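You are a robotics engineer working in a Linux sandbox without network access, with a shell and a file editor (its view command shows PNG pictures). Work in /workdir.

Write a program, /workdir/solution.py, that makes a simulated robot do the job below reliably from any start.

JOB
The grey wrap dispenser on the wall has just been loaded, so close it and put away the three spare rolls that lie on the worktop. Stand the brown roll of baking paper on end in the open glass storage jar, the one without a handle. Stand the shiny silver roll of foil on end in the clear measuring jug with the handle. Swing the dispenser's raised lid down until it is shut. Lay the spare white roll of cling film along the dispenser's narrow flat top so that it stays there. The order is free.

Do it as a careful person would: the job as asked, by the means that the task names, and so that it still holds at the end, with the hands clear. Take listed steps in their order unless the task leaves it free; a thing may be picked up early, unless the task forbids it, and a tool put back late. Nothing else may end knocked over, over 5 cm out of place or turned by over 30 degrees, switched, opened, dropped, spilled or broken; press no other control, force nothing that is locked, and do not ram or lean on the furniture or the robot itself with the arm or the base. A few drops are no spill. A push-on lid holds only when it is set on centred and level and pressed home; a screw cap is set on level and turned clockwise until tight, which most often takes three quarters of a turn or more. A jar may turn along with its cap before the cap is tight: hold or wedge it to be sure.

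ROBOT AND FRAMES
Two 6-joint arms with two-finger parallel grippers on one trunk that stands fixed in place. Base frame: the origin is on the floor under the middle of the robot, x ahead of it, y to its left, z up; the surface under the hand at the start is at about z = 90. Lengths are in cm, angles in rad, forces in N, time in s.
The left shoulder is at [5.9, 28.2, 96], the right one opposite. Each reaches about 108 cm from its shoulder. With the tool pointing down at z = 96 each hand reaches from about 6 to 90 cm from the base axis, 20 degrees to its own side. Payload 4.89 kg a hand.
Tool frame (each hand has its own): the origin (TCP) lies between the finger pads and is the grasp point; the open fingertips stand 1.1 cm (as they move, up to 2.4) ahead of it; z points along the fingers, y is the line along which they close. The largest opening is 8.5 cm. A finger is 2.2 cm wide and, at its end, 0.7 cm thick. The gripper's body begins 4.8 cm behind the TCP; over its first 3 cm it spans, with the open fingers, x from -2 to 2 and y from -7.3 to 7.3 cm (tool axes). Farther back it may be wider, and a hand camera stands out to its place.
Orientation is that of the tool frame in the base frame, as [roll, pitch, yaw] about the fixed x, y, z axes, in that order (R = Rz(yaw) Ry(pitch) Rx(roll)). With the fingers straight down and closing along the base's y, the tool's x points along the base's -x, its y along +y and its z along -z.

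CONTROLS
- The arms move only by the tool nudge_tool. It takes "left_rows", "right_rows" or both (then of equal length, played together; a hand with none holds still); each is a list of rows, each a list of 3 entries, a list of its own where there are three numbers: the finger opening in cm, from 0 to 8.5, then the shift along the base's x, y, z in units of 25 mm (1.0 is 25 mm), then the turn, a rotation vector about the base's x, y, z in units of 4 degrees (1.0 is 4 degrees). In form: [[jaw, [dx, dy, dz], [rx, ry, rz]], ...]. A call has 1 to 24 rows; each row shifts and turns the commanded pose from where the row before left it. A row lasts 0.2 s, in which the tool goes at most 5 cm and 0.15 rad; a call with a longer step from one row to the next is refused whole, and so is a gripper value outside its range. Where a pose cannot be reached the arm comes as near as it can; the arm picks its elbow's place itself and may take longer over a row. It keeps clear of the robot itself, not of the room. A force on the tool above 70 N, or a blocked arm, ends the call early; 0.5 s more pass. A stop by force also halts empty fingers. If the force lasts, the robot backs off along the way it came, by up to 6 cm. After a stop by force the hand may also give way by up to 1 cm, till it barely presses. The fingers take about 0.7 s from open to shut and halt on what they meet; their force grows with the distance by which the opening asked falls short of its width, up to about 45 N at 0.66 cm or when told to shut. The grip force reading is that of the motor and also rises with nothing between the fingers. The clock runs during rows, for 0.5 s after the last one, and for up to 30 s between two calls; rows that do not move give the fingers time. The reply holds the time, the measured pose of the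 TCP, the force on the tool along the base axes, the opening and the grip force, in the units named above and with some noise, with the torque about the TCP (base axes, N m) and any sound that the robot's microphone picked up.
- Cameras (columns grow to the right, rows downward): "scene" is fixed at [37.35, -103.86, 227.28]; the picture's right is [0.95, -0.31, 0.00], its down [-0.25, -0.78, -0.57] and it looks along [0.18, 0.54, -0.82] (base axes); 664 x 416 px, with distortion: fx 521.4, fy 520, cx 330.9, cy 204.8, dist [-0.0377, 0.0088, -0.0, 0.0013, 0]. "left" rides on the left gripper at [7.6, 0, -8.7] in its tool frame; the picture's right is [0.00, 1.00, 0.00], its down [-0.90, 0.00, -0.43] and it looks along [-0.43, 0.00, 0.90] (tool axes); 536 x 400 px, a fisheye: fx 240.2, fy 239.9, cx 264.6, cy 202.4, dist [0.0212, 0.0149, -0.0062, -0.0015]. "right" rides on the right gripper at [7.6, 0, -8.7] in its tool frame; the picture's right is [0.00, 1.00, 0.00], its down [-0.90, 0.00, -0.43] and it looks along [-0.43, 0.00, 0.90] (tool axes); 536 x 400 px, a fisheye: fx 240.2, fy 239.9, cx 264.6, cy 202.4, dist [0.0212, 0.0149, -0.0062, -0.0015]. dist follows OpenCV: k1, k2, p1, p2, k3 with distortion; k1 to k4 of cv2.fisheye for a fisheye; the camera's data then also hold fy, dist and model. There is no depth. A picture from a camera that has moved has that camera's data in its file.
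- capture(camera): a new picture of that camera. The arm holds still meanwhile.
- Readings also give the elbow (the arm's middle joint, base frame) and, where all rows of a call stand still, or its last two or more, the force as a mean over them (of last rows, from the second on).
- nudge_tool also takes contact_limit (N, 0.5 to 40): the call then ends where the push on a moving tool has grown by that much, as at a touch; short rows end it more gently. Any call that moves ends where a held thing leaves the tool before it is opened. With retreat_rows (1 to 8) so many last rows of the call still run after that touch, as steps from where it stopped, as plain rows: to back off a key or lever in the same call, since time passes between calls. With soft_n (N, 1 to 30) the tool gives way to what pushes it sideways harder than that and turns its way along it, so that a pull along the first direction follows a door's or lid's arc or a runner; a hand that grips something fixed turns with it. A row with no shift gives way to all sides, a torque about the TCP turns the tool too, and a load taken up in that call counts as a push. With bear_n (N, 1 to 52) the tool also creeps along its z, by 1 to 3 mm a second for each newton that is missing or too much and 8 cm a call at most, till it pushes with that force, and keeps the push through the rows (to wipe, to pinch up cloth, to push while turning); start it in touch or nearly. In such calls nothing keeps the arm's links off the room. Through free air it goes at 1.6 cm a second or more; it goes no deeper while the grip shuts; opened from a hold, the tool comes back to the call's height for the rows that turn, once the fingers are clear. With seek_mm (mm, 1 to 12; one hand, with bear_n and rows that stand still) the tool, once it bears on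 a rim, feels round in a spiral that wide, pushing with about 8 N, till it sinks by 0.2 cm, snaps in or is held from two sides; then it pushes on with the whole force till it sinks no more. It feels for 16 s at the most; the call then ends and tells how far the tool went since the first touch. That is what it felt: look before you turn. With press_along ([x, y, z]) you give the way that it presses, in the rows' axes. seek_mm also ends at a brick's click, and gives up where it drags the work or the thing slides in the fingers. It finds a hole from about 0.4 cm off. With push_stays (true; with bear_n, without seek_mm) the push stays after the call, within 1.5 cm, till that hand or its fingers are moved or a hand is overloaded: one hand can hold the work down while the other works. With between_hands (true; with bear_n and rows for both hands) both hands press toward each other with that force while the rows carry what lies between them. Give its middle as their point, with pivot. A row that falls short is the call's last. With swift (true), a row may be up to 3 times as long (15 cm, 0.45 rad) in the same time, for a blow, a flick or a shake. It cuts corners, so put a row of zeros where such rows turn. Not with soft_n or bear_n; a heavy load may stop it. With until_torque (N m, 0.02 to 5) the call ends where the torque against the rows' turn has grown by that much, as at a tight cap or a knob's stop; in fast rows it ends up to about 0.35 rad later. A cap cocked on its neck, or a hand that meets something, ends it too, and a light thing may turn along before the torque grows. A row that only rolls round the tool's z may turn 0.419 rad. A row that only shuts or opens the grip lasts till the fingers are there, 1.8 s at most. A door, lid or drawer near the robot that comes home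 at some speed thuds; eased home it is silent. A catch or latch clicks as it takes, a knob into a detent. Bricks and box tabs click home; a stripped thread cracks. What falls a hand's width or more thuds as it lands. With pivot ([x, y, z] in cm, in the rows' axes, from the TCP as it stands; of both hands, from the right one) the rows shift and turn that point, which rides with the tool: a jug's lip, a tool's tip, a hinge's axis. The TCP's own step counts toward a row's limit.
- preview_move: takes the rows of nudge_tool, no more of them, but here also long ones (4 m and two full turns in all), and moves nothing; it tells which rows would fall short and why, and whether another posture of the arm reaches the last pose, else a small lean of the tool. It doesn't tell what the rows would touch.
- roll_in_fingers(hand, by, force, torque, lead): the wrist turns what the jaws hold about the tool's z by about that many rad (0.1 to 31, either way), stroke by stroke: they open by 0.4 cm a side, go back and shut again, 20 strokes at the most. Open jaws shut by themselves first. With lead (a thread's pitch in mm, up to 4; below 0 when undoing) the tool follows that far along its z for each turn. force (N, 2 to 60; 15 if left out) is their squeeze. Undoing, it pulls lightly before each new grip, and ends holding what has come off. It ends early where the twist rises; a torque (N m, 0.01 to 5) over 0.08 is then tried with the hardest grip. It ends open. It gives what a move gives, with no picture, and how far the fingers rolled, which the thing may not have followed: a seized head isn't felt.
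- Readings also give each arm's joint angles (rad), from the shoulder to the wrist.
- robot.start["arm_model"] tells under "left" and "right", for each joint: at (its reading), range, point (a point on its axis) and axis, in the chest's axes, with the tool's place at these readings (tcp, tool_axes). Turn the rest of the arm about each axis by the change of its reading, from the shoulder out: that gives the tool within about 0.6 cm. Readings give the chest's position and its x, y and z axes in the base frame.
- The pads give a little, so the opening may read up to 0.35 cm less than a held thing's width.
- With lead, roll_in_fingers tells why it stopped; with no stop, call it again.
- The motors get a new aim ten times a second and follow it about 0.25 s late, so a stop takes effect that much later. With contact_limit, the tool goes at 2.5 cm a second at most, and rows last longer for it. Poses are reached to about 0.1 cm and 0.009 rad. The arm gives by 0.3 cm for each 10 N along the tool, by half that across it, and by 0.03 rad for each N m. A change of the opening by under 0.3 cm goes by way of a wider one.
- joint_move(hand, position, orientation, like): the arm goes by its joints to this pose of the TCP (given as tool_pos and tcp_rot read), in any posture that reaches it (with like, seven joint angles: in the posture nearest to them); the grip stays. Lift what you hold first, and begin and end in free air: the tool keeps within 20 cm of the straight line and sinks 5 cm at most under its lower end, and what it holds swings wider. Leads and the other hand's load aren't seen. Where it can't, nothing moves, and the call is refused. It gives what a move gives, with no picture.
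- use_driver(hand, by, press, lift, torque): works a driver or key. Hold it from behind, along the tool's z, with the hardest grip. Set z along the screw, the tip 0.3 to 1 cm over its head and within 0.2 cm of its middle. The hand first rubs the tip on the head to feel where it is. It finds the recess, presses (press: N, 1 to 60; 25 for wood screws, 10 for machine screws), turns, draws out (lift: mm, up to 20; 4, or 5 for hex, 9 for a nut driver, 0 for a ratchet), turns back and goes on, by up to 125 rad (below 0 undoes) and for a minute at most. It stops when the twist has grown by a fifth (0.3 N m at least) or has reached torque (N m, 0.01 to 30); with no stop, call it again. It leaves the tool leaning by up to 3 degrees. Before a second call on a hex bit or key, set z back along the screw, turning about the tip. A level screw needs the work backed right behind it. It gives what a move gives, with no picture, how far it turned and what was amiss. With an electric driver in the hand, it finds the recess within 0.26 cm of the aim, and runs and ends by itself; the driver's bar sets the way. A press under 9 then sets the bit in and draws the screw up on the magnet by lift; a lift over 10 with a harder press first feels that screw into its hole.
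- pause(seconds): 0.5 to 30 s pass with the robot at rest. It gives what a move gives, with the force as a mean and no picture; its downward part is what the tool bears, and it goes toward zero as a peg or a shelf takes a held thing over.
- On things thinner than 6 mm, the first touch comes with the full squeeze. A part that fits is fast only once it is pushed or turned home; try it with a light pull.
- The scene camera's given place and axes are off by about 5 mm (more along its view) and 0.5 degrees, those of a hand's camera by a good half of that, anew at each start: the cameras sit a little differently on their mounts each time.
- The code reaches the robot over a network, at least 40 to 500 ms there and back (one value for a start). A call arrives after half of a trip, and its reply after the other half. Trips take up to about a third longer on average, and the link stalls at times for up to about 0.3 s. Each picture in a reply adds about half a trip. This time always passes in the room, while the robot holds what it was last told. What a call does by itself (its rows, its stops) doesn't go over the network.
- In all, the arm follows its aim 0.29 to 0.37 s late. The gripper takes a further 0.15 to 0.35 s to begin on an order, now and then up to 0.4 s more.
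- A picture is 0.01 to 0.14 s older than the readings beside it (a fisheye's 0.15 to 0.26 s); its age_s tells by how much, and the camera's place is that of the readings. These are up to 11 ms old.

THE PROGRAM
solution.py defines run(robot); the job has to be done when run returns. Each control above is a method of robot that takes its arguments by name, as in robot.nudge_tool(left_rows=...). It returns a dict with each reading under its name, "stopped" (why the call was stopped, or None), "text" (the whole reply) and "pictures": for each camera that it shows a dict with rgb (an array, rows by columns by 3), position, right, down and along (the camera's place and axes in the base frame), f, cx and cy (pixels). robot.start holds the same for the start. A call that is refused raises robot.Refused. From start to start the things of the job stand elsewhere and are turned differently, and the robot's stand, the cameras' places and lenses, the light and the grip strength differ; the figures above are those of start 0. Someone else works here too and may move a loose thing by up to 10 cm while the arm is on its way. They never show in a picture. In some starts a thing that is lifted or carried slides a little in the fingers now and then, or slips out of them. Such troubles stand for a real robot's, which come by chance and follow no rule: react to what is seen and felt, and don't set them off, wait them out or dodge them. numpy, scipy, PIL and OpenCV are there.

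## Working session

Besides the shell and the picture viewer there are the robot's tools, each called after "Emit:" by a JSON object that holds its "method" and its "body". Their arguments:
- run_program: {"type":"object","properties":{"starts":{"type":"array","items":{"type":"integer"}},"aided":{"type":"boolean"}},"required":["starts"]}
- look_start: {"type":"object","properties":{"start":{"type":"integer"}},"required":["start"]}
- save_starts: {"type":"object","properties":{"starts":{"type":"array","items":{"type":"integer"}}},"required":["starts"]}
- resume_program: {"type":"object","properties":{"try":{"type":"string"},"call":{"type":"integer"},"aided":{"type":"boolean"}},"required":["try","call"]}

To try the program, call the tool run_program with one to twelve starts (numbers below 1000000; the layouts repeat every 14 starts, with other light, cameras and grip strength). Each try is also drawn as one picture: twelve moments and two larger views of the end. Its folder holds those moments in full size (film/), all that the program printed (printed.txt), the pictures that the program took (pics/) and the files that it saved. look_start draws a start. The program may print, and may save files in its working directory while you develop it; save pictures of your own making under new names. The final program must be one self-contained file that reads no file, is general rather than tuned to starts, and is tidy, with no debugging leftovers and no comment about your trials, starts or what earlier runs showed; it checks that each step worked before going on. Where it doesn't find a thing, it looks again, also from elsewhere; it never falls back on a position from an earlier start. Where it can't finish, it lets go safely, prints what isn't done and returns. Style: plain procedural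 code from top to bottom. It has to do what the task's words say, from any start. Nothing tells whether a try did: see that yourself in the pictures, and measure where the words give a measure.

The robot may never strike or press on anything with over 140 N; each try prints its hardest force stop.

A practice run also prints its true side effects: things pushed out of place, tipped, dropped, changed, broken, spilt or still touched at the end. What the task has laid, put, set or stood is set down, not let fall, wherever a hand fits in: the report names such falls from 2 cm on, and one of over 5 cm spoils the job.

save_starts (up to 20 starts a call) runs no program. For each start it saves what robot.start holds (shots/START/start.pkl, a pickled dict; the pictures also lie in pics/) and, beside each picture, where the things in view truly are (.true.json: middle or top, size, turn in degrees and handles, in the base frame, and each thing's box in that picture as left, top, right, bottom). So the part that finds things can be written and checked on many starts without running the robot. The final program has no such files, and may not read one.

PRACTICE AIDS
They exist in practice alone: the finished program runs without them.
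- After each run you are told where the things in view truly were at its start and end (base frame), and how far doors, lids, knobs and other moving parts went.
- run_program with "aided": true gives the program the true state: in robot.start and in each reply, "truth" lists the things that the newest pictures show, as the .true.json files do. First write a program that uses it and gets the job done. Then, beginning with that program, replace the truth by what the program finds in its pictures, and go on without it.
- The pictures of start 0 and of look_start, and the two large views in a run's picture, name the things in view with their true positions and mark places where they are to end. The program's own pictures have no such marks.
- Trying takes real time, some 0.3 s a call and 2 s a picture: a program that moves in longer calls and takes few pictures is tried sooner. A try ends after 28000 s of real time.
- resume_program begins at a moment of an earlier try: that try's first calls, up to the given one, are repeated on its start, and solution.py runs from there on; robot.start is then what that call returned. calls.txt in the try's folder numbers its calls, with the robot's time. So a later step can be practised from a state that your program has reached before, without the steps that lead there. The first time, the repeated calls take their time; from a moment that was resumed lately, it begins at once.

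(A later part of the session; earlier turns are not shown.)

```bash
cd /workdir/dev && wc -l *.py && cat p0_head.py p1_motion.py
```

```text
   26 base.py
   36 cam.py
   45 dbg.py
   16 e1.py
   26 e2.py
   29 e3.py
   25 e4.py
   22 e5.py
   29 fake.py
   15 k0.py
   20 k1.py
   15 k2.py
   56 kin.py
   12 mont.py
   68 p0_head.py
  262 p1_motion.py
   36 p2_truth.py
   48 p3_look.py
  280 p4_skills.py
   16 rec.py
    2 sub.py
    9 t1.py
  145 v1_core.py
  113 v2_find.py
   31 vt.py
 1382 total
"""Shut the wrap dispenser and put the three spare rolls away.

Lengths are in cm, angles in rad unless a name says otherwise, all in the robot's base frame.
The dict `job` carries the robot, its last readings and what is known about the room.
"""
import itertools

import cv2
import numpy as np
from scipy.spatial.transform import Rotation

UP = np.array([0.0, 0.0, 1.0])
HANDS = ("left", "right")
WORKTOP = 90.0

# The robot: left arm (the right one is its mirror image), gripper and mast.
ARM_BASE = np.array([6.0, 42.0, 96.0])
UPPER_ARM, FOREARM, WRIST_SIDE, WRIST_STEP, HAND_LENGTH = 42.5, 39.2, 13.4, 10.0, 24.2
JOINT_RANGE = np.array([[-1.9, 1.9], [-1.5, 1.8], [0.17, 2.78], [-1.05, 4.6], [0.3, 2.84], [-2.98, 2.98]])
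PARKED = np.array([-0.55, -0.15, 1.0, 0.85, 1.57, 0.0])
SHOULDER_REACH = 21.0
FINGERTIP = 2.3
HAND_BALLS = np.array([  # x, y, z in the tool frame, radius; the first two are the fingertips
    [0, 3.0, 0.5, 1.2], [0, -3.0, 0.5, 1.2], [0, 4.0, -3.0, 1.8], [0, -4.0, -3.0, 1.8],
    [0, 5.1, -6.8, 2.1], [0, -5.1, -6.8, 2.1], [0, 0, -7.5, 2.8], [0, 0, -12.5, 4.2], [0, 0, -18, 4.2],
    [0, 0, -24, 4.6], [0, 0, -27, 4.2], [7.9, 0, -9.5, 2.3], [-4.4, 0, -10, 2.3]])
MAST_BALLS = np.array([[-7, 0, z, 6] for z in range(85, 150, 10)] + [[-4, 0, 155, 14]], float)

# The things of the job.
ROLL_RADIUS, ROLL_LENGTH = 1.72, 29.6
GRIP_OPENING = {"paper": 3.15, "foil": 3.28, "film": 2.75}  # the foil roll dents easily
VESSELS = {"jar": {"foot": 5.0, "rim": 4.95, "height": 16.2, "floor": 0.6},
           "jug": {"foot": 4.8, "rim": 5.95, "height": 14.5, "floor": 0.5}}
JUG_RING, HANDLE_OUT = 3.95, 9.6
WORKTOP_DEPTH = 72.8
BOX_HALF_WIDTH, BOX_DEPTH, BOX_HEIGHT = 19.3, 6.1, 17.0
HINGE_OUT, HINGE_DOWN, LID_LENGTH, LID_RAISED = 5.6, 3.3, 13.4, np.radians(102)
LAYING_PITCH = np.radians(20)
CLUTTER_HEIGHT = 10.0

# What edges are looked for in: a mix of the log colour channels, and the slope that counts as faint.
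GREY, BROWNNESS = (1 / 3, 1 / 3, 1 / 3), (1, 0, -1)
GLASS_TONE, PALE_TONE, BROWN_TONE, DARK_TONE = (GREY, 0.003), (GREY, 0.015), (BROWNNESS, 0.05), (GREY, 0.03)


class Trouble(Exception):
    """A step could not be done or did not work."""


def unit(v):
    v = np.asarray(v, float)
    return v / (np.linalg.norm(v, axis=-1, keepdims=True) + 1e-12)


def heading(yaw):
    return np.stack([np.cos(yaw), np.sin(yaw), np.zeros_like(yaw)], -1)


def turn(rotation_vector):
    return Rotation.from_rotvec(rotation_vector).as_matrix()


def tool_axes(along, closing):
    """The orientation whose fingers point along `along` and close along `closing`."""
    z = unit(along)
    y = unit(closing - z * (z @ closing))
    return np.stack([np.cross(y, z), y, z], -1)


# ---------------------------------------------------------------- kinematics and clearance

def mirror(hand):
    return np.array([1.0, 1.0 if hand == "left" else -1.0, 1.0])


def forward(hand, joints):
    """Tool places, tool axes and balls around the arm's links for rows of six joint angles."""
    q = np.atleast_2d(joints).T[:, :, None]
    out, side = heading(-q[0, :, 0]), heading(np.pi / 2 - q[0, :, 0])
    elbow = ARM_BASE + UPPER_ARM * (np.sin(q[1]) * out + np.cos(q[1]) * UP)
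    wrist = elbow + FOREARM * (np.sin(q[1] + q[2]) * out + np.cos(q[1] + q[2]) * UP)
    tilt = q[1] + q[2] - q[3]
    step = np.cos(tilt) * out - np.sin(tilt) * UP
    z = -np.cos(q[4]) * side - np.sin(q[4]) * np.cross(step, side)
    x = -np.cos(q[5]) * step + np.sin(q[5]) * np.cross(z, step)
    inner = wrist - WRIST_SIDE * side
    place = inner + WRIST_STEP * step + HAND_LENGTH * z
    centres = [ARM_BASE + 0 * out]
    centres += [ARM_BASE + t * (elbow - ARM_BASE) - 13.8 * side for t in np.linspace(0, 1, 6)]
    centres += [elbow + t * (wrist - elbow) for t in np.linspace(0, 1, 7)]
    centres += [wrist - 6.5 * side, inner - 2 * step, inner + 4 * step]
    radii = np.array([7.5] + [6.5] * 6 + [6.5, 5, 4.8, 4.8, 4.8, 4.8, 5] + [4.5] * 3)
    flip = mirror(hand)
    x, z = x * flip, z * flip
    return place * flip, np.stack([x, np.cross(z, x), z], -1), np.stack(centres, 1) * flip, radii


def inverse(hand, places, axes):
    """Joint angles (elbow up, wrist not flipped) for tool poses; NaN where out of reach."""
    flip = mirror(hand)
    axes = np.reshape(axes, (-1, 3, 3))
    x, z = axes[:, :, 0] * flip, axes[:, :, 2] * flip
    w = np.reshape(places, (-1, 3)) * flip - HAND_LENGTH * z - ARM_BASE
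    radius = np.hypot(w[:, 0], w[:, 1])
    q0 = np.arctan2(-w[:, 1], w[:, 0]) - np.arcsin(WRIST_SIDE / np.maximum(radius, WRIST_SIDE))
    out, side = heading(-q0), heading(np.pi / 2 - q0)
    step = unit(np.cross(side, z)) * -1
    q4 = np.arccos(np.clip(-(z * side).sum(1), -1, 1))
    q5 = np.arctan2((x * np.cross(z, step)).sum(1), -(x * step).sum(1))
    w = w - WRIST_STEP * step
    ahead, high = (w * out).sum(1), w[:, 2]
    bend = (ahead ** 2 + high ** 2 - UPPER_ARM ** 2 - FOREARM ** 2) / (2 * UPPER_ARM * FOREARM)
    q2 = np.arccos(np.clip(bend, -1, 1))
    q1 = np.arctan2(ahead, high) - np.arctan2(FOREARM * np.sin(q2), UPPER_ARM + FOREARM * np.cos(q2))
    q3 = (q1 + q2 - np.arctan2(-step[:, 2], (step * out).sum(1)) + 1.3) % (2 * np.pi) - 1.3
    q = np.stack([q0, q1, q2, q3, q4, q5], -1)
    q[(radius < WRIST_SIDE + 2.5) | ((q < JOINT_RANGE[:, 0]) | (q > JOINT_RANGE[:, 1])).any(1)] = np.nan
    return q


def joints_of(job, hand):
    return np.delete(job["now"][hand + "_joint angles"], 2)


def pose_of(job, hand):
    now = job["now"]
    return np.array(now[hand + "_tool_pos"]), Rotation.from_euler("xyz", now[hand + "_tcp_rot"]).as_matrix()


def roll_balls(roll):
    along = np.linspace(-1, 1, 11) * (ROLL_LENGTH / 2 - 1)
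    return np.c_[roll["centre"] + along[:, None] * roll["axis"], np.full(11, ROLL_RADIUS + 0.2)]


def arm_balls(hand, joints, load=None):
    """Centres and radii of balls around the links, the hand and its load, and the part of each."""
    place, axes, links, radii = forward(hand, joints)
    local = HAND_BALLS if load is None else np.vstack([HAND_BALLS, load])
    centres = np.concatenate([links, place[:, None] + np.einsum("nij,bj->nbi", axes, local[:, :3])], 1)
    parts = ["arm"] * 14 + ["wrist"] * 3 + ["tip"] * 2 + ["hand"] * (len(HAND_BALLS) - 2)
    return centres, np.r_[radii, local[:, 3]], np.array(parts + ["load"] * (len(local) - len(HAND_BALLS)))


def box_distance(points, low, high):
    gap = np.maximum(np.array(low) - points, points - np.array(high))
    return np.linalg.norm(np.maximum(gap, 0), axis=-1) + np.minimum(gap.max(-1), 0)


def post_distance(points, foot, radius, height):
    aside = np.linalg.norm(points[..., :2] - foot[:2], axis=-1) - radius
    above = points[..., 2] - WORKTOP - height
    return np.hypot(np.maximum(aside, 0), np.maximum(above, 0)) + np.minimum(np.maximum(aside, above), 0)


def clearance(job, hand, joints, load=None, working_at=()):
    """The least gap between the arm with its load and the room, for each row of joint angles.

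    `working_at` names what the fingers and the load may come close to."""
    joints = np.atleast_2d(joints)
    lost = np.isnan(joints).any(1)
    centres, radii, parts = arm_balls(hand, np.where(lost[:, None], PARKED, joints), load)
    working = np.isin(parts, ("tip", "load"))
    outer = working | (parts == "hand")
    moving = np.arange(len(parts)) > 2
    gaps = []

    def keep_off(distance, which):
        gaps.append((distance - radii)[:, which].min(1))

    height = centres[..., 2] - WORKTOP
    short = np.maximum(job["edge"]["distance"] - centres @ job["edge"]["inward"], 0)
    over_clutter = np.where(short > 0, np.hypot(short, np.maximum(height - CLUTTER_HEIGHT, 0)), height - CLUTTER_HEIGHT)
    keep_off(over_clutter, moving & ~outer if "worktop" in working_at else moving)
    keep_off(height + 1.5, moving & ~working)
    box = job.get("dispenser")
    if box:
        local = (centres - box["origin"]) @ box["axes"]
        spared = working | (parts == "hand") if "dispenser" in working_at else np.zeros_like(working)
        depth = BOX_DEPTH + (LID_LENGTH if box["lid"] else 0)
        keep_off(-local[..., 0], ~(working & spared))
        keep_off(box_distance(local, [-depth, -BOX_HALF_WIDTH, -BOX_HEIGHT], [9, BOX_HALF_WIDTH, 0]), ~spared)
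        local[..., 1] = np.abs(local[..., 1])
        keep_off(box_distance(local, [-20, BOX_HALF_WIDTH + 13, -99], [9, 999, 99]), moving)
    for name, vessel in job["vessels"].items():
        which = moving & ~working if name in working_at else moving
        keep_off(post_distance(centres, vessel["foot"], VESSELS[name]["rim"], VESSELS[name]["height"]), which)
        if "handle" in vessel:
            keep_off(post_distance(centres, vessel["foot"] + 7.5 * vessel["handle"], 3, 13.5), which)
        if vessel.get("filled") and name not in working_at:
            keep_off(post_distance(centres, vessel["foot"], vessel["filled"], ROLL_LENGTH + 1), moving)
    other = HANDS[1 - HANDS.index(hand)]
    other_centres, other_radii, _ = arm_balls(other, joints_of(job, other))
    fixed = np.vstack([MAST_BALLS, np.c_[other_centres[0], other_radii + 1]])
    keep_off((np.linalg.norm(centres[:, :, None] - fixed[:, :3], axis=-1) - fixed[:, 3]).min(-1), moving)
    own = np.linalg.norm(centres[:, :, None] - centres[:, None, :11], axis=-1) - radii[:11]
    keep_off(own.min(-1), outer)
    wrist = centres[:, 16] - ARM_BASE * mirror(hand)
    ahead = (wrist * heading(-joints[:, 0]) * mirror(hand)).sum(1)
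    tilt = joints[:, 1] + joints[:, 2] - joints[:, 3]
    gaps.append(ahead + (WRIST_STEP - 4) * np.cos(tilt) - 5)
    shoulder = (ARM_BASE - SHOULDER_REACH * heading(np.pi / 2 - joints[:, 0])) * mirror(hand)
    gaps.append(3 * (job["edge"]["distance"] - shoulder @ job["edge"]["inward"] - 0.8))
    return np.where(lost, -99.0, np.min(gaps, 0))


# ---------------------------------------------------------------- moving

def take_reply(job, reply):
    job["now"] = reply
    if reply["stopped"]:
        job["aim"] = {hand: pose_of(job, hand) for hand in HANDS}
    return reply["stopped"]


def follow(job, hand, poses, jaw=None, **options):
    """Lead the tool through the poses, one a row. Returns why it was stopped, or None."""
    if jaw is not None:
        job["jaw"][hand] = float(jaw)
    for first in range(0, len(poses), 24):
        rows = []
        place, axes = job["aim"][hand]
        for next_place, next_axes in poses[first:first + 24]:
            spin = Rotation.from_matrix(next_axes @ axes.T).as_rotvec()
            rows.append([job["jaw"][hand], ((next_place - place) / 2.5).tolist(), (spin / np.radians(4)).tolist()])
            place, axes = next_place, next_axes
        try:
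            reply = job["robot"].nudge_tool(**{hand + "_rows": rows}, **options)
        except job["robot"].Refused as refusal:
            raise Trouble(f"a move was refused: {refusal}")
        job["aim"][hand] = (place, axes)
        if take_reply(job, reply):
            return reply["stopped"]
        if np.linalg.norm(pose_of(job, hand)[0] - place) > 1.5:
            job["aim"][hand] = pose_of(job, hand)
            return "the arm fell short"
    return None


def straight_poses(start, goal, step):
    spin = Rotation.from_matrix(goal[1] @ start[1].T).as_rotvec()
    count = int(max(np.linalg.norm(goal[0] - start[0]) / step, np.linalg.norm(spin) / 0.1)) + 1
    return [(start[0] + (goal[0] - start[0]) * i / count, turn(spin * i / count) @ start[1])
            for i in range(1, count + 1)]


def move_straight(job, hand, goal, step=3.0, **options):
    return follow(job, hand, straight_poses(job["aim"][hand], goal, step), **options)


def shift(job, hand, by, step=3.0, **options):
    place, axes = job["aim"][hand]
    return move_straight(job, hand, (place + by, axes), step, **options)


def set_jaw(job, hand, jaw):
    follow(job, hand, [job["aim"][hand]] * 3, jaw=jaw)


def load_of(job, hand):
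    return roll_balls(job["held"][hand]) if hand in job["held"] else None


def find_route(job, hand, start, goal, load):
    """Corners of a way through joint space that keeps clear of the room, or None."""
    ends = np.array([start, goal])
    at_ends = clearance(job, hand, ends, load)

    def free(a, b):
        way = np.linspace(a, b, int(np.abs(b - a).max() / 0.05) + 2)
        from_ends = np.abs(way[:, None] - ends).max(-1)
        wanted = np.minimum(3.0, (at_ends - 0.3 + 8 * from_ends).min(1))
        return (clearance(job, hand, way, load) >= wanted).all()

    def length(*corners):
        return np.linalg.norm(np.diff(corners, axis=0) * [1.5, 1.5, 1.2, 0.8, 0.7, 0.5], axis=1).sum()

    if free(start, goal):
        return [start, goal]
    random = np.random.default_rng(0)
    vias = start + random.uniform(0, 1, (400, 6)) * (goal - start)
    vias += random.normal(size=(400, 6)) * random.uniform(0.1, 0.7, (400, 1))
    vias = np.clip(vias, *JOINT_RANGE.T)
    vias = sorted(vias[clearance(job, hand, vias, load) > 3.5], key=lambda via: length(start, via, goal))
    from_start, to_goal = [], []
    for via in vias[:80]:
        first, last = free(start, via), free(via, goal)
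        if first and last:
            return [start, via, goal]
        from_start += [via] * int(first)
        to_goal += [via] * int(last)
    pairs = sorted(itertools.product(from_start, to_goal), key=lambda pair: length(start, *pair, goal))
    return next(([start, a, b, goal] for a, b in pairs[:120] if free(a, b)), None)


def travel(job, hand, goal_joints, jaw=None):
    """Go through free air to these joint angles; raises Trouble if the arm does not get there."""
    start = inverse(hand, *job["aim"][hand])[0]
    start = joints_of(job, hand) if np.isnan(start).any() else start
    load = load_of(job, hand)
    if clearance(job, hand, goal_joints, load, ["worktop"])[0] < 0:
        raise Trouble(f"no room for the {hand} arm where it should go")
    corners = find_route(job, hand, start, goal_joints, load)
    if corners is None:
        raise Trouble(f"no free way for the {hand} arm")
    way = np.vstack([np.linspace(a, b, 200) for a, b in zip(corners, corners[1:])])
    places, axes = forward(hand, way)[:2]
    spins = Rotation.from_matrix(axes[1:] @ axes[:-1].transpose(0, 2, 1)).magnitude()
    effort = np.max([np.linalg.norm(np.diff(places, axis=0), axis=1) / 4.0, spins / 0.125,
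                     np.abs(np.diff(way, axis=0)).max(1) / 0.16], 0)
    rows = np.r_[0, np.cumsum(effort)]
    picks = np.searchsorted(rows, np.linspace(0, rows[-1], int(rows[-1]) + 2)[1:] - 1e-9)
    stopped = follow(job, hand, [(places[i], axes[i]) for i in picks], jaw=jaw)
    if stopped:
        raise Trouble(f"the {hand} arm was stopped on its way: {stopped}")


def park(job, hand):
    if np.abs(joints_of(job, hand) - PARKED).max() > 0.1:
        travel(job, hand, PARKED)


def rise(job, hand, height):
    """Lift the tool straight up to this height, slowly at first."""
    missing = height - job["aim"][hand][0][2]
    if missing > 0.5:
        place, axes = job["aim"][hand]
        heights = [h for h in (0.3, 0.7, 1.3, 2.2, 3.5, *np.arange(5.5, 60, 2.5)) if h < missing] + [missing]
        return follow(job, hand, [(place + h * UP, axes) for h in heights])
    return None
```

```bash
cd /workdir/dev && cat p2_truth.py p3_look.py p4_skills.py dbg.py build.sh
```

```text
def photograph(job, camera):
    reply = job["robot"].capture(camera=camera)
    record(job, camera, reply)
    return reply["pictures"][camera]


def find_dispenser(job, pictures):
    absorb(job["robot"].start)
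    t = TRUTH["dispenser top"]
    n = heading(np.radians(t["yaw"] + 90.0))
    job["edge"] = {"inward": n, "distance": np.array(t["top"]) @ n - 69.7}
    job["dispenser"] = {"origin": np.array(t["top"]) + 3.1 * n, "axes": np.stack([n, np.cross(UP, n), UP], -1), "lid": LID_RAISED}


def find_roll_again(job, name, pictures):
    t = TRUTH[NAMES[name]]
    job["rolls"][name] = {"name": name, "centre": np.array(t["centre"]), "axis": heading(np.radians(t["yaw"] * 1.0))}
    return job["rolls"][name]


def find_vessel_again(job, name, pictures):
    t = TRUTH[NAMES[name]]
    v = {"foot": np.array(t["centre"][:2] + [WORKTOP])}
    if name == "jug":
        v["handle"] = heading(np.radians(t["yaw"] * 1.0))
        v["foot"] -= 1.42 * v["handle"]
    job["vessels"][name] = v


def find_things(job, pictures):
    for n in ("paper", "foil", "film"):
        find_roll_again(job, n, pictures)
    for n in VESSELS:
        find_vessel_again(job, n, pictures)


# ---------------------------------------------------------------- looking

def look_at(job, target, eye, hands=HANDS):
    """Bring a free hand to a place near `eye`, point it at the target and take a picture."""
    random = np.random.default_rng(1)
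    eyes = eye + np.r_[np.zeros((1, 3)), random.normal(size=(150, 3)) * np.linspace(2, 22, 150)[:, None] * [1, 1, 0.5]]
    options = []
    for hand in hands:
        sideways = job["dispenser"]["axes"][:, 1] if job.get("dispenser") else np.array([0.0, 1.0, 0.0])
        axes = np.array([tool_axes(target - place, sideways) for place in eyes])
        joints = inverse(hand, eyes, axes)
        gaps = clearance(job, hand, joints)
        costs = np.linalg.norm(eyes - eye, axis=1) + 0.25 * np.linalg.norm(eye - ARM_BASE * mirror(hand))
        options += [(costs[i], hand, joints[i]) for i in np.flatnonzero(gaps > 4)]
    if not options:
        raise Trouble("no place to look from")
    _, hand, joints = min(options, key=lambda option: option[0])
    travel(job, hand, joints, jaw=8.5)
    return photograph(job, hand)


def in_front(job, out, along, height):
    """The point so far out from the wall, along it from the dispenser's middle and over the worktop."""
    box = job["dispenser"]
    point = box["origin"] + box["axes"] @ [-out, along, 0]
    return np.array([point[0], point[1], WORKTOP + height])


def look_round(job):
    """Raise both hands and find the dispenser, the rolls and the two vessels."""
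    for hand in HANDS:
        rise(job, hand, WORKTOP + 32)
    pictures = []
    for hand in HANDS:
        eye = np.array([44.0, 30.0, 140.0]) * mirror(hand)
        pictures.append(look_at(job, eye + [45, 0, -40], eye, [hand]))
    pictures.append(photograph(job, "scene"))
    find_dispenser(job, pictures)
    pictures = []
    for along in (45, -45, 15, -15):
        eye = in_front(job, 50, along, 42)
        hand = HANDS[int(eye[1] < 0)]
        park(job, HANDS[1 - HANDS.index(hand)]) if abs(eye[1]) < 15 else None
        pictures.append(look_at(job, in_front(job, 48, along, 0), eye))
    pictures.append(photograph(job, "scene"))
    find_things(job, pictures)


# ---------------------------------------------------------------- the lid

def lid_poses(job, along, angles, pitches, gap):
    """Tool poses whose shut fingertips stand `gap` off the lid's face while it is open by these angles."""
    box = job["dispenser"]
    poses = []
    for angle, pitch in np.broadcast(angles, pitches):
        arm = np.array([-np.sin(angle), 0, -np.cos(angle)])
        face = np.array([-np.cos(angle), 0, np.sin(angle)])
        pointing = np.array([np.cos(pitch), 0, -np.sin(pitch)])
        tip = np.array([-HINGE_OUT, along, -HINGE_DOWN]) + 10.0 * arm + (gap + 0.5 + 1.1 * abs(pointing @ arm)) * face
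        poses.append((box["origin"] + box["axes"] @ (tip - FINGERTIP * pointing),
                      tool_axes(box["axes"] @ pointing, box["axes"][:, 1])))
    return poses


def joints_along(hand, poses):
    joints = inverse(hand, np.array([pose[0] for pose in poses]), np.array([pose[1] for pose in poses]))
    if np.abs(np.diff(joints[:, 5])).max(initial=0) > 1.5:
        joints[:] = np.nan
    return joints


def shut_lid(job):
    """Lead the lid down along its arc with shut fingers and press it home."""
    box = job["dispenser"]
    angles = np.linspace(LID_RAISED, np.radians(8), 24)
    options = []
    for hand, along, lean in itertools.product(HANDS, (0, -6, 6, -12, 12), (0, 8, 16)):
        pitches = np.radians(np.linspace(48, 22, 24) - lean)
        over = lid_poses(job, along, angles[0], pitches[0], 4.0)
        arc = lid_poses(job, along, angles, pitches, 0.0)
        home = lid_poses(job, along, 0.0, pitches[-1], -1.5)
        joints = joints_along(hand, over + arc + home)
        gap = clearance(job, hand, joints, working_at=["dispenser"]).min()
        if gap > 0.5:
            options.append((abs(along) + lean - 10 * joints[:, 2].min() - min(gap, 4), hand, over + arc + home, joints))
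    if not options:
        raise Trouble("the lid is out of reach")
    _, hand, poses, joints = min(options, key=lambda option: option[0])
    park(job, HANDS[1 - HANDS.index(hand)])
    inward = box["axes"][:, 0]
    look_at(job, box["origin"] - 8 * UP, box["origin"] - 38 * inward + 10 * UP - 12 * box["axes"][:, 1], [hand])
    look_at(job, box["origin"] - 8 * UP, box["origin"] - 38 * inward + 10 * UP + 12 * box["axes"][:, 1], [hand])
    travel(job, hand, joints[0], jaw=0)
    move_straight(job, hand, poses[1], step=0.4, contact_limit=10)
    if follow(job, hand, poses[2:-1], contact_limit=15):
        raise Trouble("the lid resists on its way down")
    box["lid"] = 0.0
    touched = move_straight(job, hand, poses[-1], step=0.15, contact_limit=6)
    place, axes = pose_of(job, hand)
    front = max((place + FINGERTIP * axes[:, 2] + side * axes[:, 0] - box["origin"]) @ inward for side in (-1.1, 1.1))
    note("lid", touched, front)
    shift(job, hand, -12 * inward)
    look_at(job, box["origin"] - 8 * UP, box["origin"] - 38 * inward + 10 * UP, [hand])


# ---------------------------------------------------------------- taking a roll

def grip_on_roll(slant, offset):
    """The roll in the tool frame when the fingers stand at `slant` to it, `offset` from its middle."""
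    axis = np.array([np.sin(slant), 0, np.cos(slant)])
    depth = FINGERTIP * np.sin(slant) + 1.1 * abs(np.cos(slant)) + 0.4 - ROLL_RADIUS
    return {"axis": axis, "centre": offset * axis + depth * np.array([-axis[2], 0, axis[0]])}


def holding_pose(grip, centre, axis, toward):
    """The tool pose that puts the gripped roll there, with the fingers leaning `toward` a side of it."""
    def frame(a, b):
        b = unit(b - a * (a @ b))
        return np.stack([a, b, np.cross(a, b)], -1)
    axes = frame(axis, toward) @ frame(grip["axis"], UP).T
    return centre - axes @ grip["centre"], axes


def raised(pose, height):
    return pose[0] + height * UP, pose[1]


def plan_pick(job, roll, grips, plan_placing):
    """The cheapest hand and grip with which the roll can be both taken and put in its place."""
    options = []
    for hand, (grip, penalty) in itertools.product(HANDS, grips):
        placings = None
        for axis in (roll["axis"], -roll["axis"]):
            pose = holding_pose(grip, roll["centre"], axis, -UP)
            joints = joints_along(hand, [raised(pose, height) for height in (0, 3, 6, 10, 15, 21)])
            gap = clearance(job, hand, joints, working_at=["worktop"]).min()
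            if gap < 0.5:
                continue
            placings = plan_placing(job, hand, grip) if placings is None else placings
            for cost, first_joints, _ in placings:
                cost += penalty + 1.5 * np.abs(first_joints - joints[-1]).sum() + 3 * max(0, 4 - gap)
                options.append((cost, hand, grip, axis))
    if not options:
        raise Trouble(f"no way to take the {roll['name']} roll and bring it to its place")
    return min(options, key=lambda option: option[0])[1:]


def pick_roll(job, name, grips, plan_placing):
    """Go over the roll, look again, grip it and lift it. Returns the hand."""
    for _ in range(4):
        roll = job["rolls"][name]
        hand, grip, axis = plan_pick({**job, "now": both_parked(job)}, roll, grips, plan_placing)
        park(job, HANDS[1 - HANDS.index(hand)])
        travel(job, hand, inverse(hand, *raised(holding_pose(grip, roll["centre"], axis, -UP), 12))[0], jaw=8.5)
        seen = find_roll_again(job, name, [photograph(job, hand)])
        if np.linalg.norm(seen["centre"] - roll["centre"]) < 2 and abs(seen["axis"] @ axis) > 0.99:
            break
    else:
        raise Trouble(f"the {name} roll does not stay where it was seen")
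    pose = holding_pose(grip, seen["centre"], seen["axis"] * np.sign(seen["axis"] @ axis), -UP)
    move_straight(job, hand, raised(pose, 4.5), jaw=6.5)
    if move_straight(job, hand, pose, step=0.5, contact_limit=5):
        raise Trouble(f"the fingers met something on the way to the {name} roll")
    set_jaw(job, hand, GRIP_OPENING[name])
    if not holds_roll(job, hand):
        raise Trouble(f"the fingers did not close on the {name} roll")
    job["held"][hand] = dict(grip, name=name)
    note("gripped", job, hand)
    if rise(job, hand, pose[0][2] + 21) or not holds_roll(job, hand):
        raise Trouble(f"the {name} roll slipped out of the fingers")
    note("lifted", job, hand)
    photograph(job, hand)
    return hand


def both_parked(job):
    return {hand + "_joint angles": np.insert(PARKED, 2, 0) for hand in HANDS}


def holds_roll(job, hand):
    width = job["now"][hand + "_grip_width"]
    return abs(width - 2 * ROLL_RADIUS) < 0.6 and job["now"][hand + "_finger_force"] > 2.0


# ---------------------------------------------------------------- standing a roll in a vessel

def standing_poses(job, name, grip, yaw):
    """The poses over the vessel, on its floor and drawn back from the standing roll."""
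    centre = job["vessels"][name]["foot"] + (VESSELS[name]["floor"] + ROLL_LENGTH / 2) * UP
    down = holding_pose(grip, centre, -UP, heading(yaw))
    return raised(down, VESSELS[name]["height"] + 3), down, (down[0] - 11 * down[1][:, 2], down[1])


def plan_standing(job, hand, grip, name):
    options = []
    for yaw in np.radians(np.arange(0, 360, 15)):
        over, down, back = standing_poses(job, name, grip, yaw)
        joints = joints_along(hand, [over, raised(down, 12), raised(down, 6), down, back, raised(back, 6)])
        if np.isnan(joints).any():
            continue
        gap = min(clearance(job, hand, joints[:1], roll_balls(grip))[0] + 1,
                  clearance(job, hand, joints, working_at=[name]).min())
        margin = np.minimum(joints - JOINT_RANGE[:, 0], JOINT_RANGE[:, 1] - joints).min()
        if gap > 1.5:
            options.append((3 * max(0, 4 - gap) + 10 * max(0, 0.3 - margin), joints[0], yaw))
    return options


def stand_roll(job, roll_name, name):
    offset = {"jug": 2.0, "jar": 4.5}[name]
    grips = [(grip_on_roll(np.radians(slant), offset), abs(slant - 42) / 4) for slant in (42, 52, 64, 78)]
    hand = pick_roll(job, roll_name, grips, lambda *choice: plan_standing(*choice, name))
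    grip = job["held"][hand]
    options = plan_standing(job, hand, grip, name)
    _, joints, yaw = min(options, key=lambda o: o[0] + 1.5 * np.abs(o[1] - joints_of(job, hand)).sum())
    over, down, back = standing_poses(job, name, grip, yaw)
    for side in (1, -1):
        aside = inverse(hand, over[0] - 12 * heading(yaw) + side * 13 * over[1][:, 1], over[1])
        if clearance(job, hand, aside, roll_balls(grip))[0] > 1:
            travel(job, hand, aside[0])
            photograph(job, hand)
            break
    find_vessel_again(job, name, [])
    over, down, back = standing_poses(job, name, grip, yaw)
    travel(job, hand, inverse(hand, *over)[0])
    note("over", job, hand)
    photograph(job, hand)
    photograph(job, "scene")
    if move_straight(job, hand, raised(down, 8), step=0.5, contact_limit=3):
        raise Trouble("the roll met something on its way into the " + name)
    photograph(job, hand)
    if move_straight(job, hand, raised(down, 2), step=0.5, contact_limit=3):
        raise Trouble("the roll met something on its way into the " + name)
    touched = move_straight(job, hand, raised(down, -3), step=0.15, contact_limit=3)
    note("floor", job, hand, touched, pose_of(job, hand)[0] - down[0])
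    photograph(job, hand)
    for jaw in (3.9, 5.6):
        set_jaw(job, hand, jaw)
    del job["held"][hand]
    job["vessels"][name]["filled"] = 4.0
    shift(job, hand, -11 * down[1][:, 2], step=1.0)
    photograph(job, hand)
    shift(job, hand, 6 * UP, jaw=8.5)
    photograph(job, hand)
    note("stood", job, hand)


# ---------------------------------------------------------------- laying the film roll on the dispenser

def laying_pose(job, grip, way, along, out):
    """The pose with the gripped roll `out` from the wall and the lower finger just over the dispenser's top."""
    box = job["dispenser"]
    centre = box["origin"] + box["axes"] @ [-out, along, ROLL_RADIUS + 2.0]
    leaning = box["axes"] @ [np.cos(LAYING_PITCH), 0, -np.sin(LAYING_PITCH)]
    return holding_pose(grip, centre, way * box["axes"][:, 1], leaning)


def plan_laying(job, hand, grip):
    inward = job["dispenser"]["axes"][:, 0]
    options = []
    for way, along, out in itertools.product((1, -1), (0, -3, 3), (0.7, 2.0, 2.9)):
        place, axes = laying_pose(job, grip, way, along, out)
        joints = joints_along(hand, [(place - 13 * inward + UP, axes), (place, axes), (place - inward - 2 * UP, axes)])
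        if not np.isnan(joints).any() and clearance(job, hand, joints[::2], working_at=["dispenser"]).min() > 0.3:
            cost = 2 * out + abs(along) + 30 * max(0, 0.4 - joints[:, 2].min())
            options.append((cost, joints[0], (way, along, out)))
    return options


def lay_film(job):
    grips = [(grip_on_roll(np.radians(slant), offset), 1.5 * abs(offset) + (90 - slant) / 10)
             for slant, offset in ((90, 0), (90, 4), (90, -4), (78, 5), (78, 8), (76, 10.5))]
    hand = pick_roll(job, "film", grips, plan_laying)
    grip = job["held"][hand]
    inward = job["dispenser"]["axes"][:, 0]
    options = plan_laying(job, hand, grip)
    _, joints, choice = min(options, key=lambda o: o[0] + 1.5 * np.abs(o[1] - joints_of(job, hand)).sum())
    note("laying", np.array(choice), grip["centre"])
    travel(job, hand, joints)
    note("before", job, hand)
    photograph(job, hand)
    photograph(job, "scene")
    place, axes = laying_pose(job, grip, *choice)
    move_straight(job, hand, (place - 4 * inward + UP, axes), step=1.5)
    touched = move_straight(job, hand, (place, axes), step=0.15, contact_limit=5)
    note("wall", job, hand, touched, pose_of(job, hand)[0] - place)
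    if touched:
        shift(job, hand, -0.25 * inward)
    touched = shift(job, hand, -3.5 * UP, step=0.15, contact_limit=3)
    note("top", job, hand, touched, pose_of(job, hand)[0] - place)
    shift(job, hand, 0.35 * UP)
    set_jaw(job, hand, 4.2)
    del job["held"][hand]
    note("open", job, hand)
    photograph(job, hand)
    shift(job, hand, -3.5 * inward, step=0.08)
    note("drawn", job, hand)
    shift(job, hand, -12 * inward, step=2)
    box = job["dispenser"]
    look_at(job, box["origin"], box["origin"] - 35 * inward + 14 * UP, [hand])
    note("laid", job, hand)


# ---------------------------------------------------------------- the job

def run(robot):
    job = {"robot": robot, "now": robot.start, "vessels": {}, "rolls": {}, "held": {},
           "edge": {"inward": np.array([1.0, 0.0, 0.0]), "distance": 20.0}}
    job["aim"] = {hand: pose_of(job, hand) for hand in HANDS}
    job["jaw"] = {hand: min(8.5, robot.start[hand + "_grip_width"]) for hand in HANDS}
    try:
        look_round(job)
        for step in (shut_lid, lay_film, lambda j: stand_roll(j, "foil", "jug"), lambda j: stand_roll(j, "paper", "jar")):
            try:
                step(job)
            except Trouble as trouble:
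                note("TROUBLE", trouble)
                for hand in HANDS:
                    note("state", job, hand)
                    photograph(job, hand)
                    job["held"].pop(hand, None)
                    rise(job, hand, 130)
        for hand in HANDS:
            park(job, hand)
        photograph(job, "scene")
    finally:
        dump()

import pickle, sys, time
RECORDS = []
TRUTH = {}
NAMES = {"paper": "new baking paper roll", "foil": "new kitchen foil roll", "film": "new cling film roll",
         "jar": "glass storage jar", "jug": "measuring jug"}


def absorb(reply):
    for thing in reply.get("truth", []):
        TRUTH[thing["name"]] = thing


def note(*what):
    out = []
    what = list(what)
    while what:
        w = what.pop(0)
        if isinstance(w, dict) and "robot" in w:
            hand = what.pop(0)
            absorb(w["now"])
            p, R = pose_of(w, hand)
            out.append(f"t={w['now']['t']} {hand} {np.round(p, 1)} w={w['now'][hand + '_grip_width']} F={w['now'][hand + '_finger_force']}")
            if hand in w["held"]:
                g = w["held"][hand]
                t = next((t for t in w["now"].get("truth", []) if t["name"] == NAMES[g["name"]]), None)
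                if t:
                    out.append(f"inhand err {np.round(R.T @ (np.array(t['centre']) - p) - g['centre'], 1)} tilt {t['tilt']}")
        elif isinstance(w, str):
            out.append(w[:17] if w.startswith("stopped") else w)
        else:
            out.append(str(np.round(w, 2)) if isinstance(w, (np.ndarray, float)) else str(w))
    print(*out)


def record(job, camera, reply):
    absorb(reply)
    RECORDS.append({"camera": camera, "by": sys._getframe(2).f_code.co_name + "/" + sys._getframe(3).f_code.co_name, "truth": dict(TRUTH), "seen": reply.get("truth"),
                    "now": {k: v for k, v in job["now"].items() if k not in ("pictures", "text", "arm_model")}, "held": dict(job["held"]),
                    "pic": {k: v for k, v in reply["pictures"][camera].items()}})


def dump():
    pickle.dump(RECORDS, open("records.pkl", "wb"))

#!/bin/bash
cd /workdir/dev; cat "$@" > ../solution.py; python3 -m py_compile ../solution.py && wc -l ../solution.py
```

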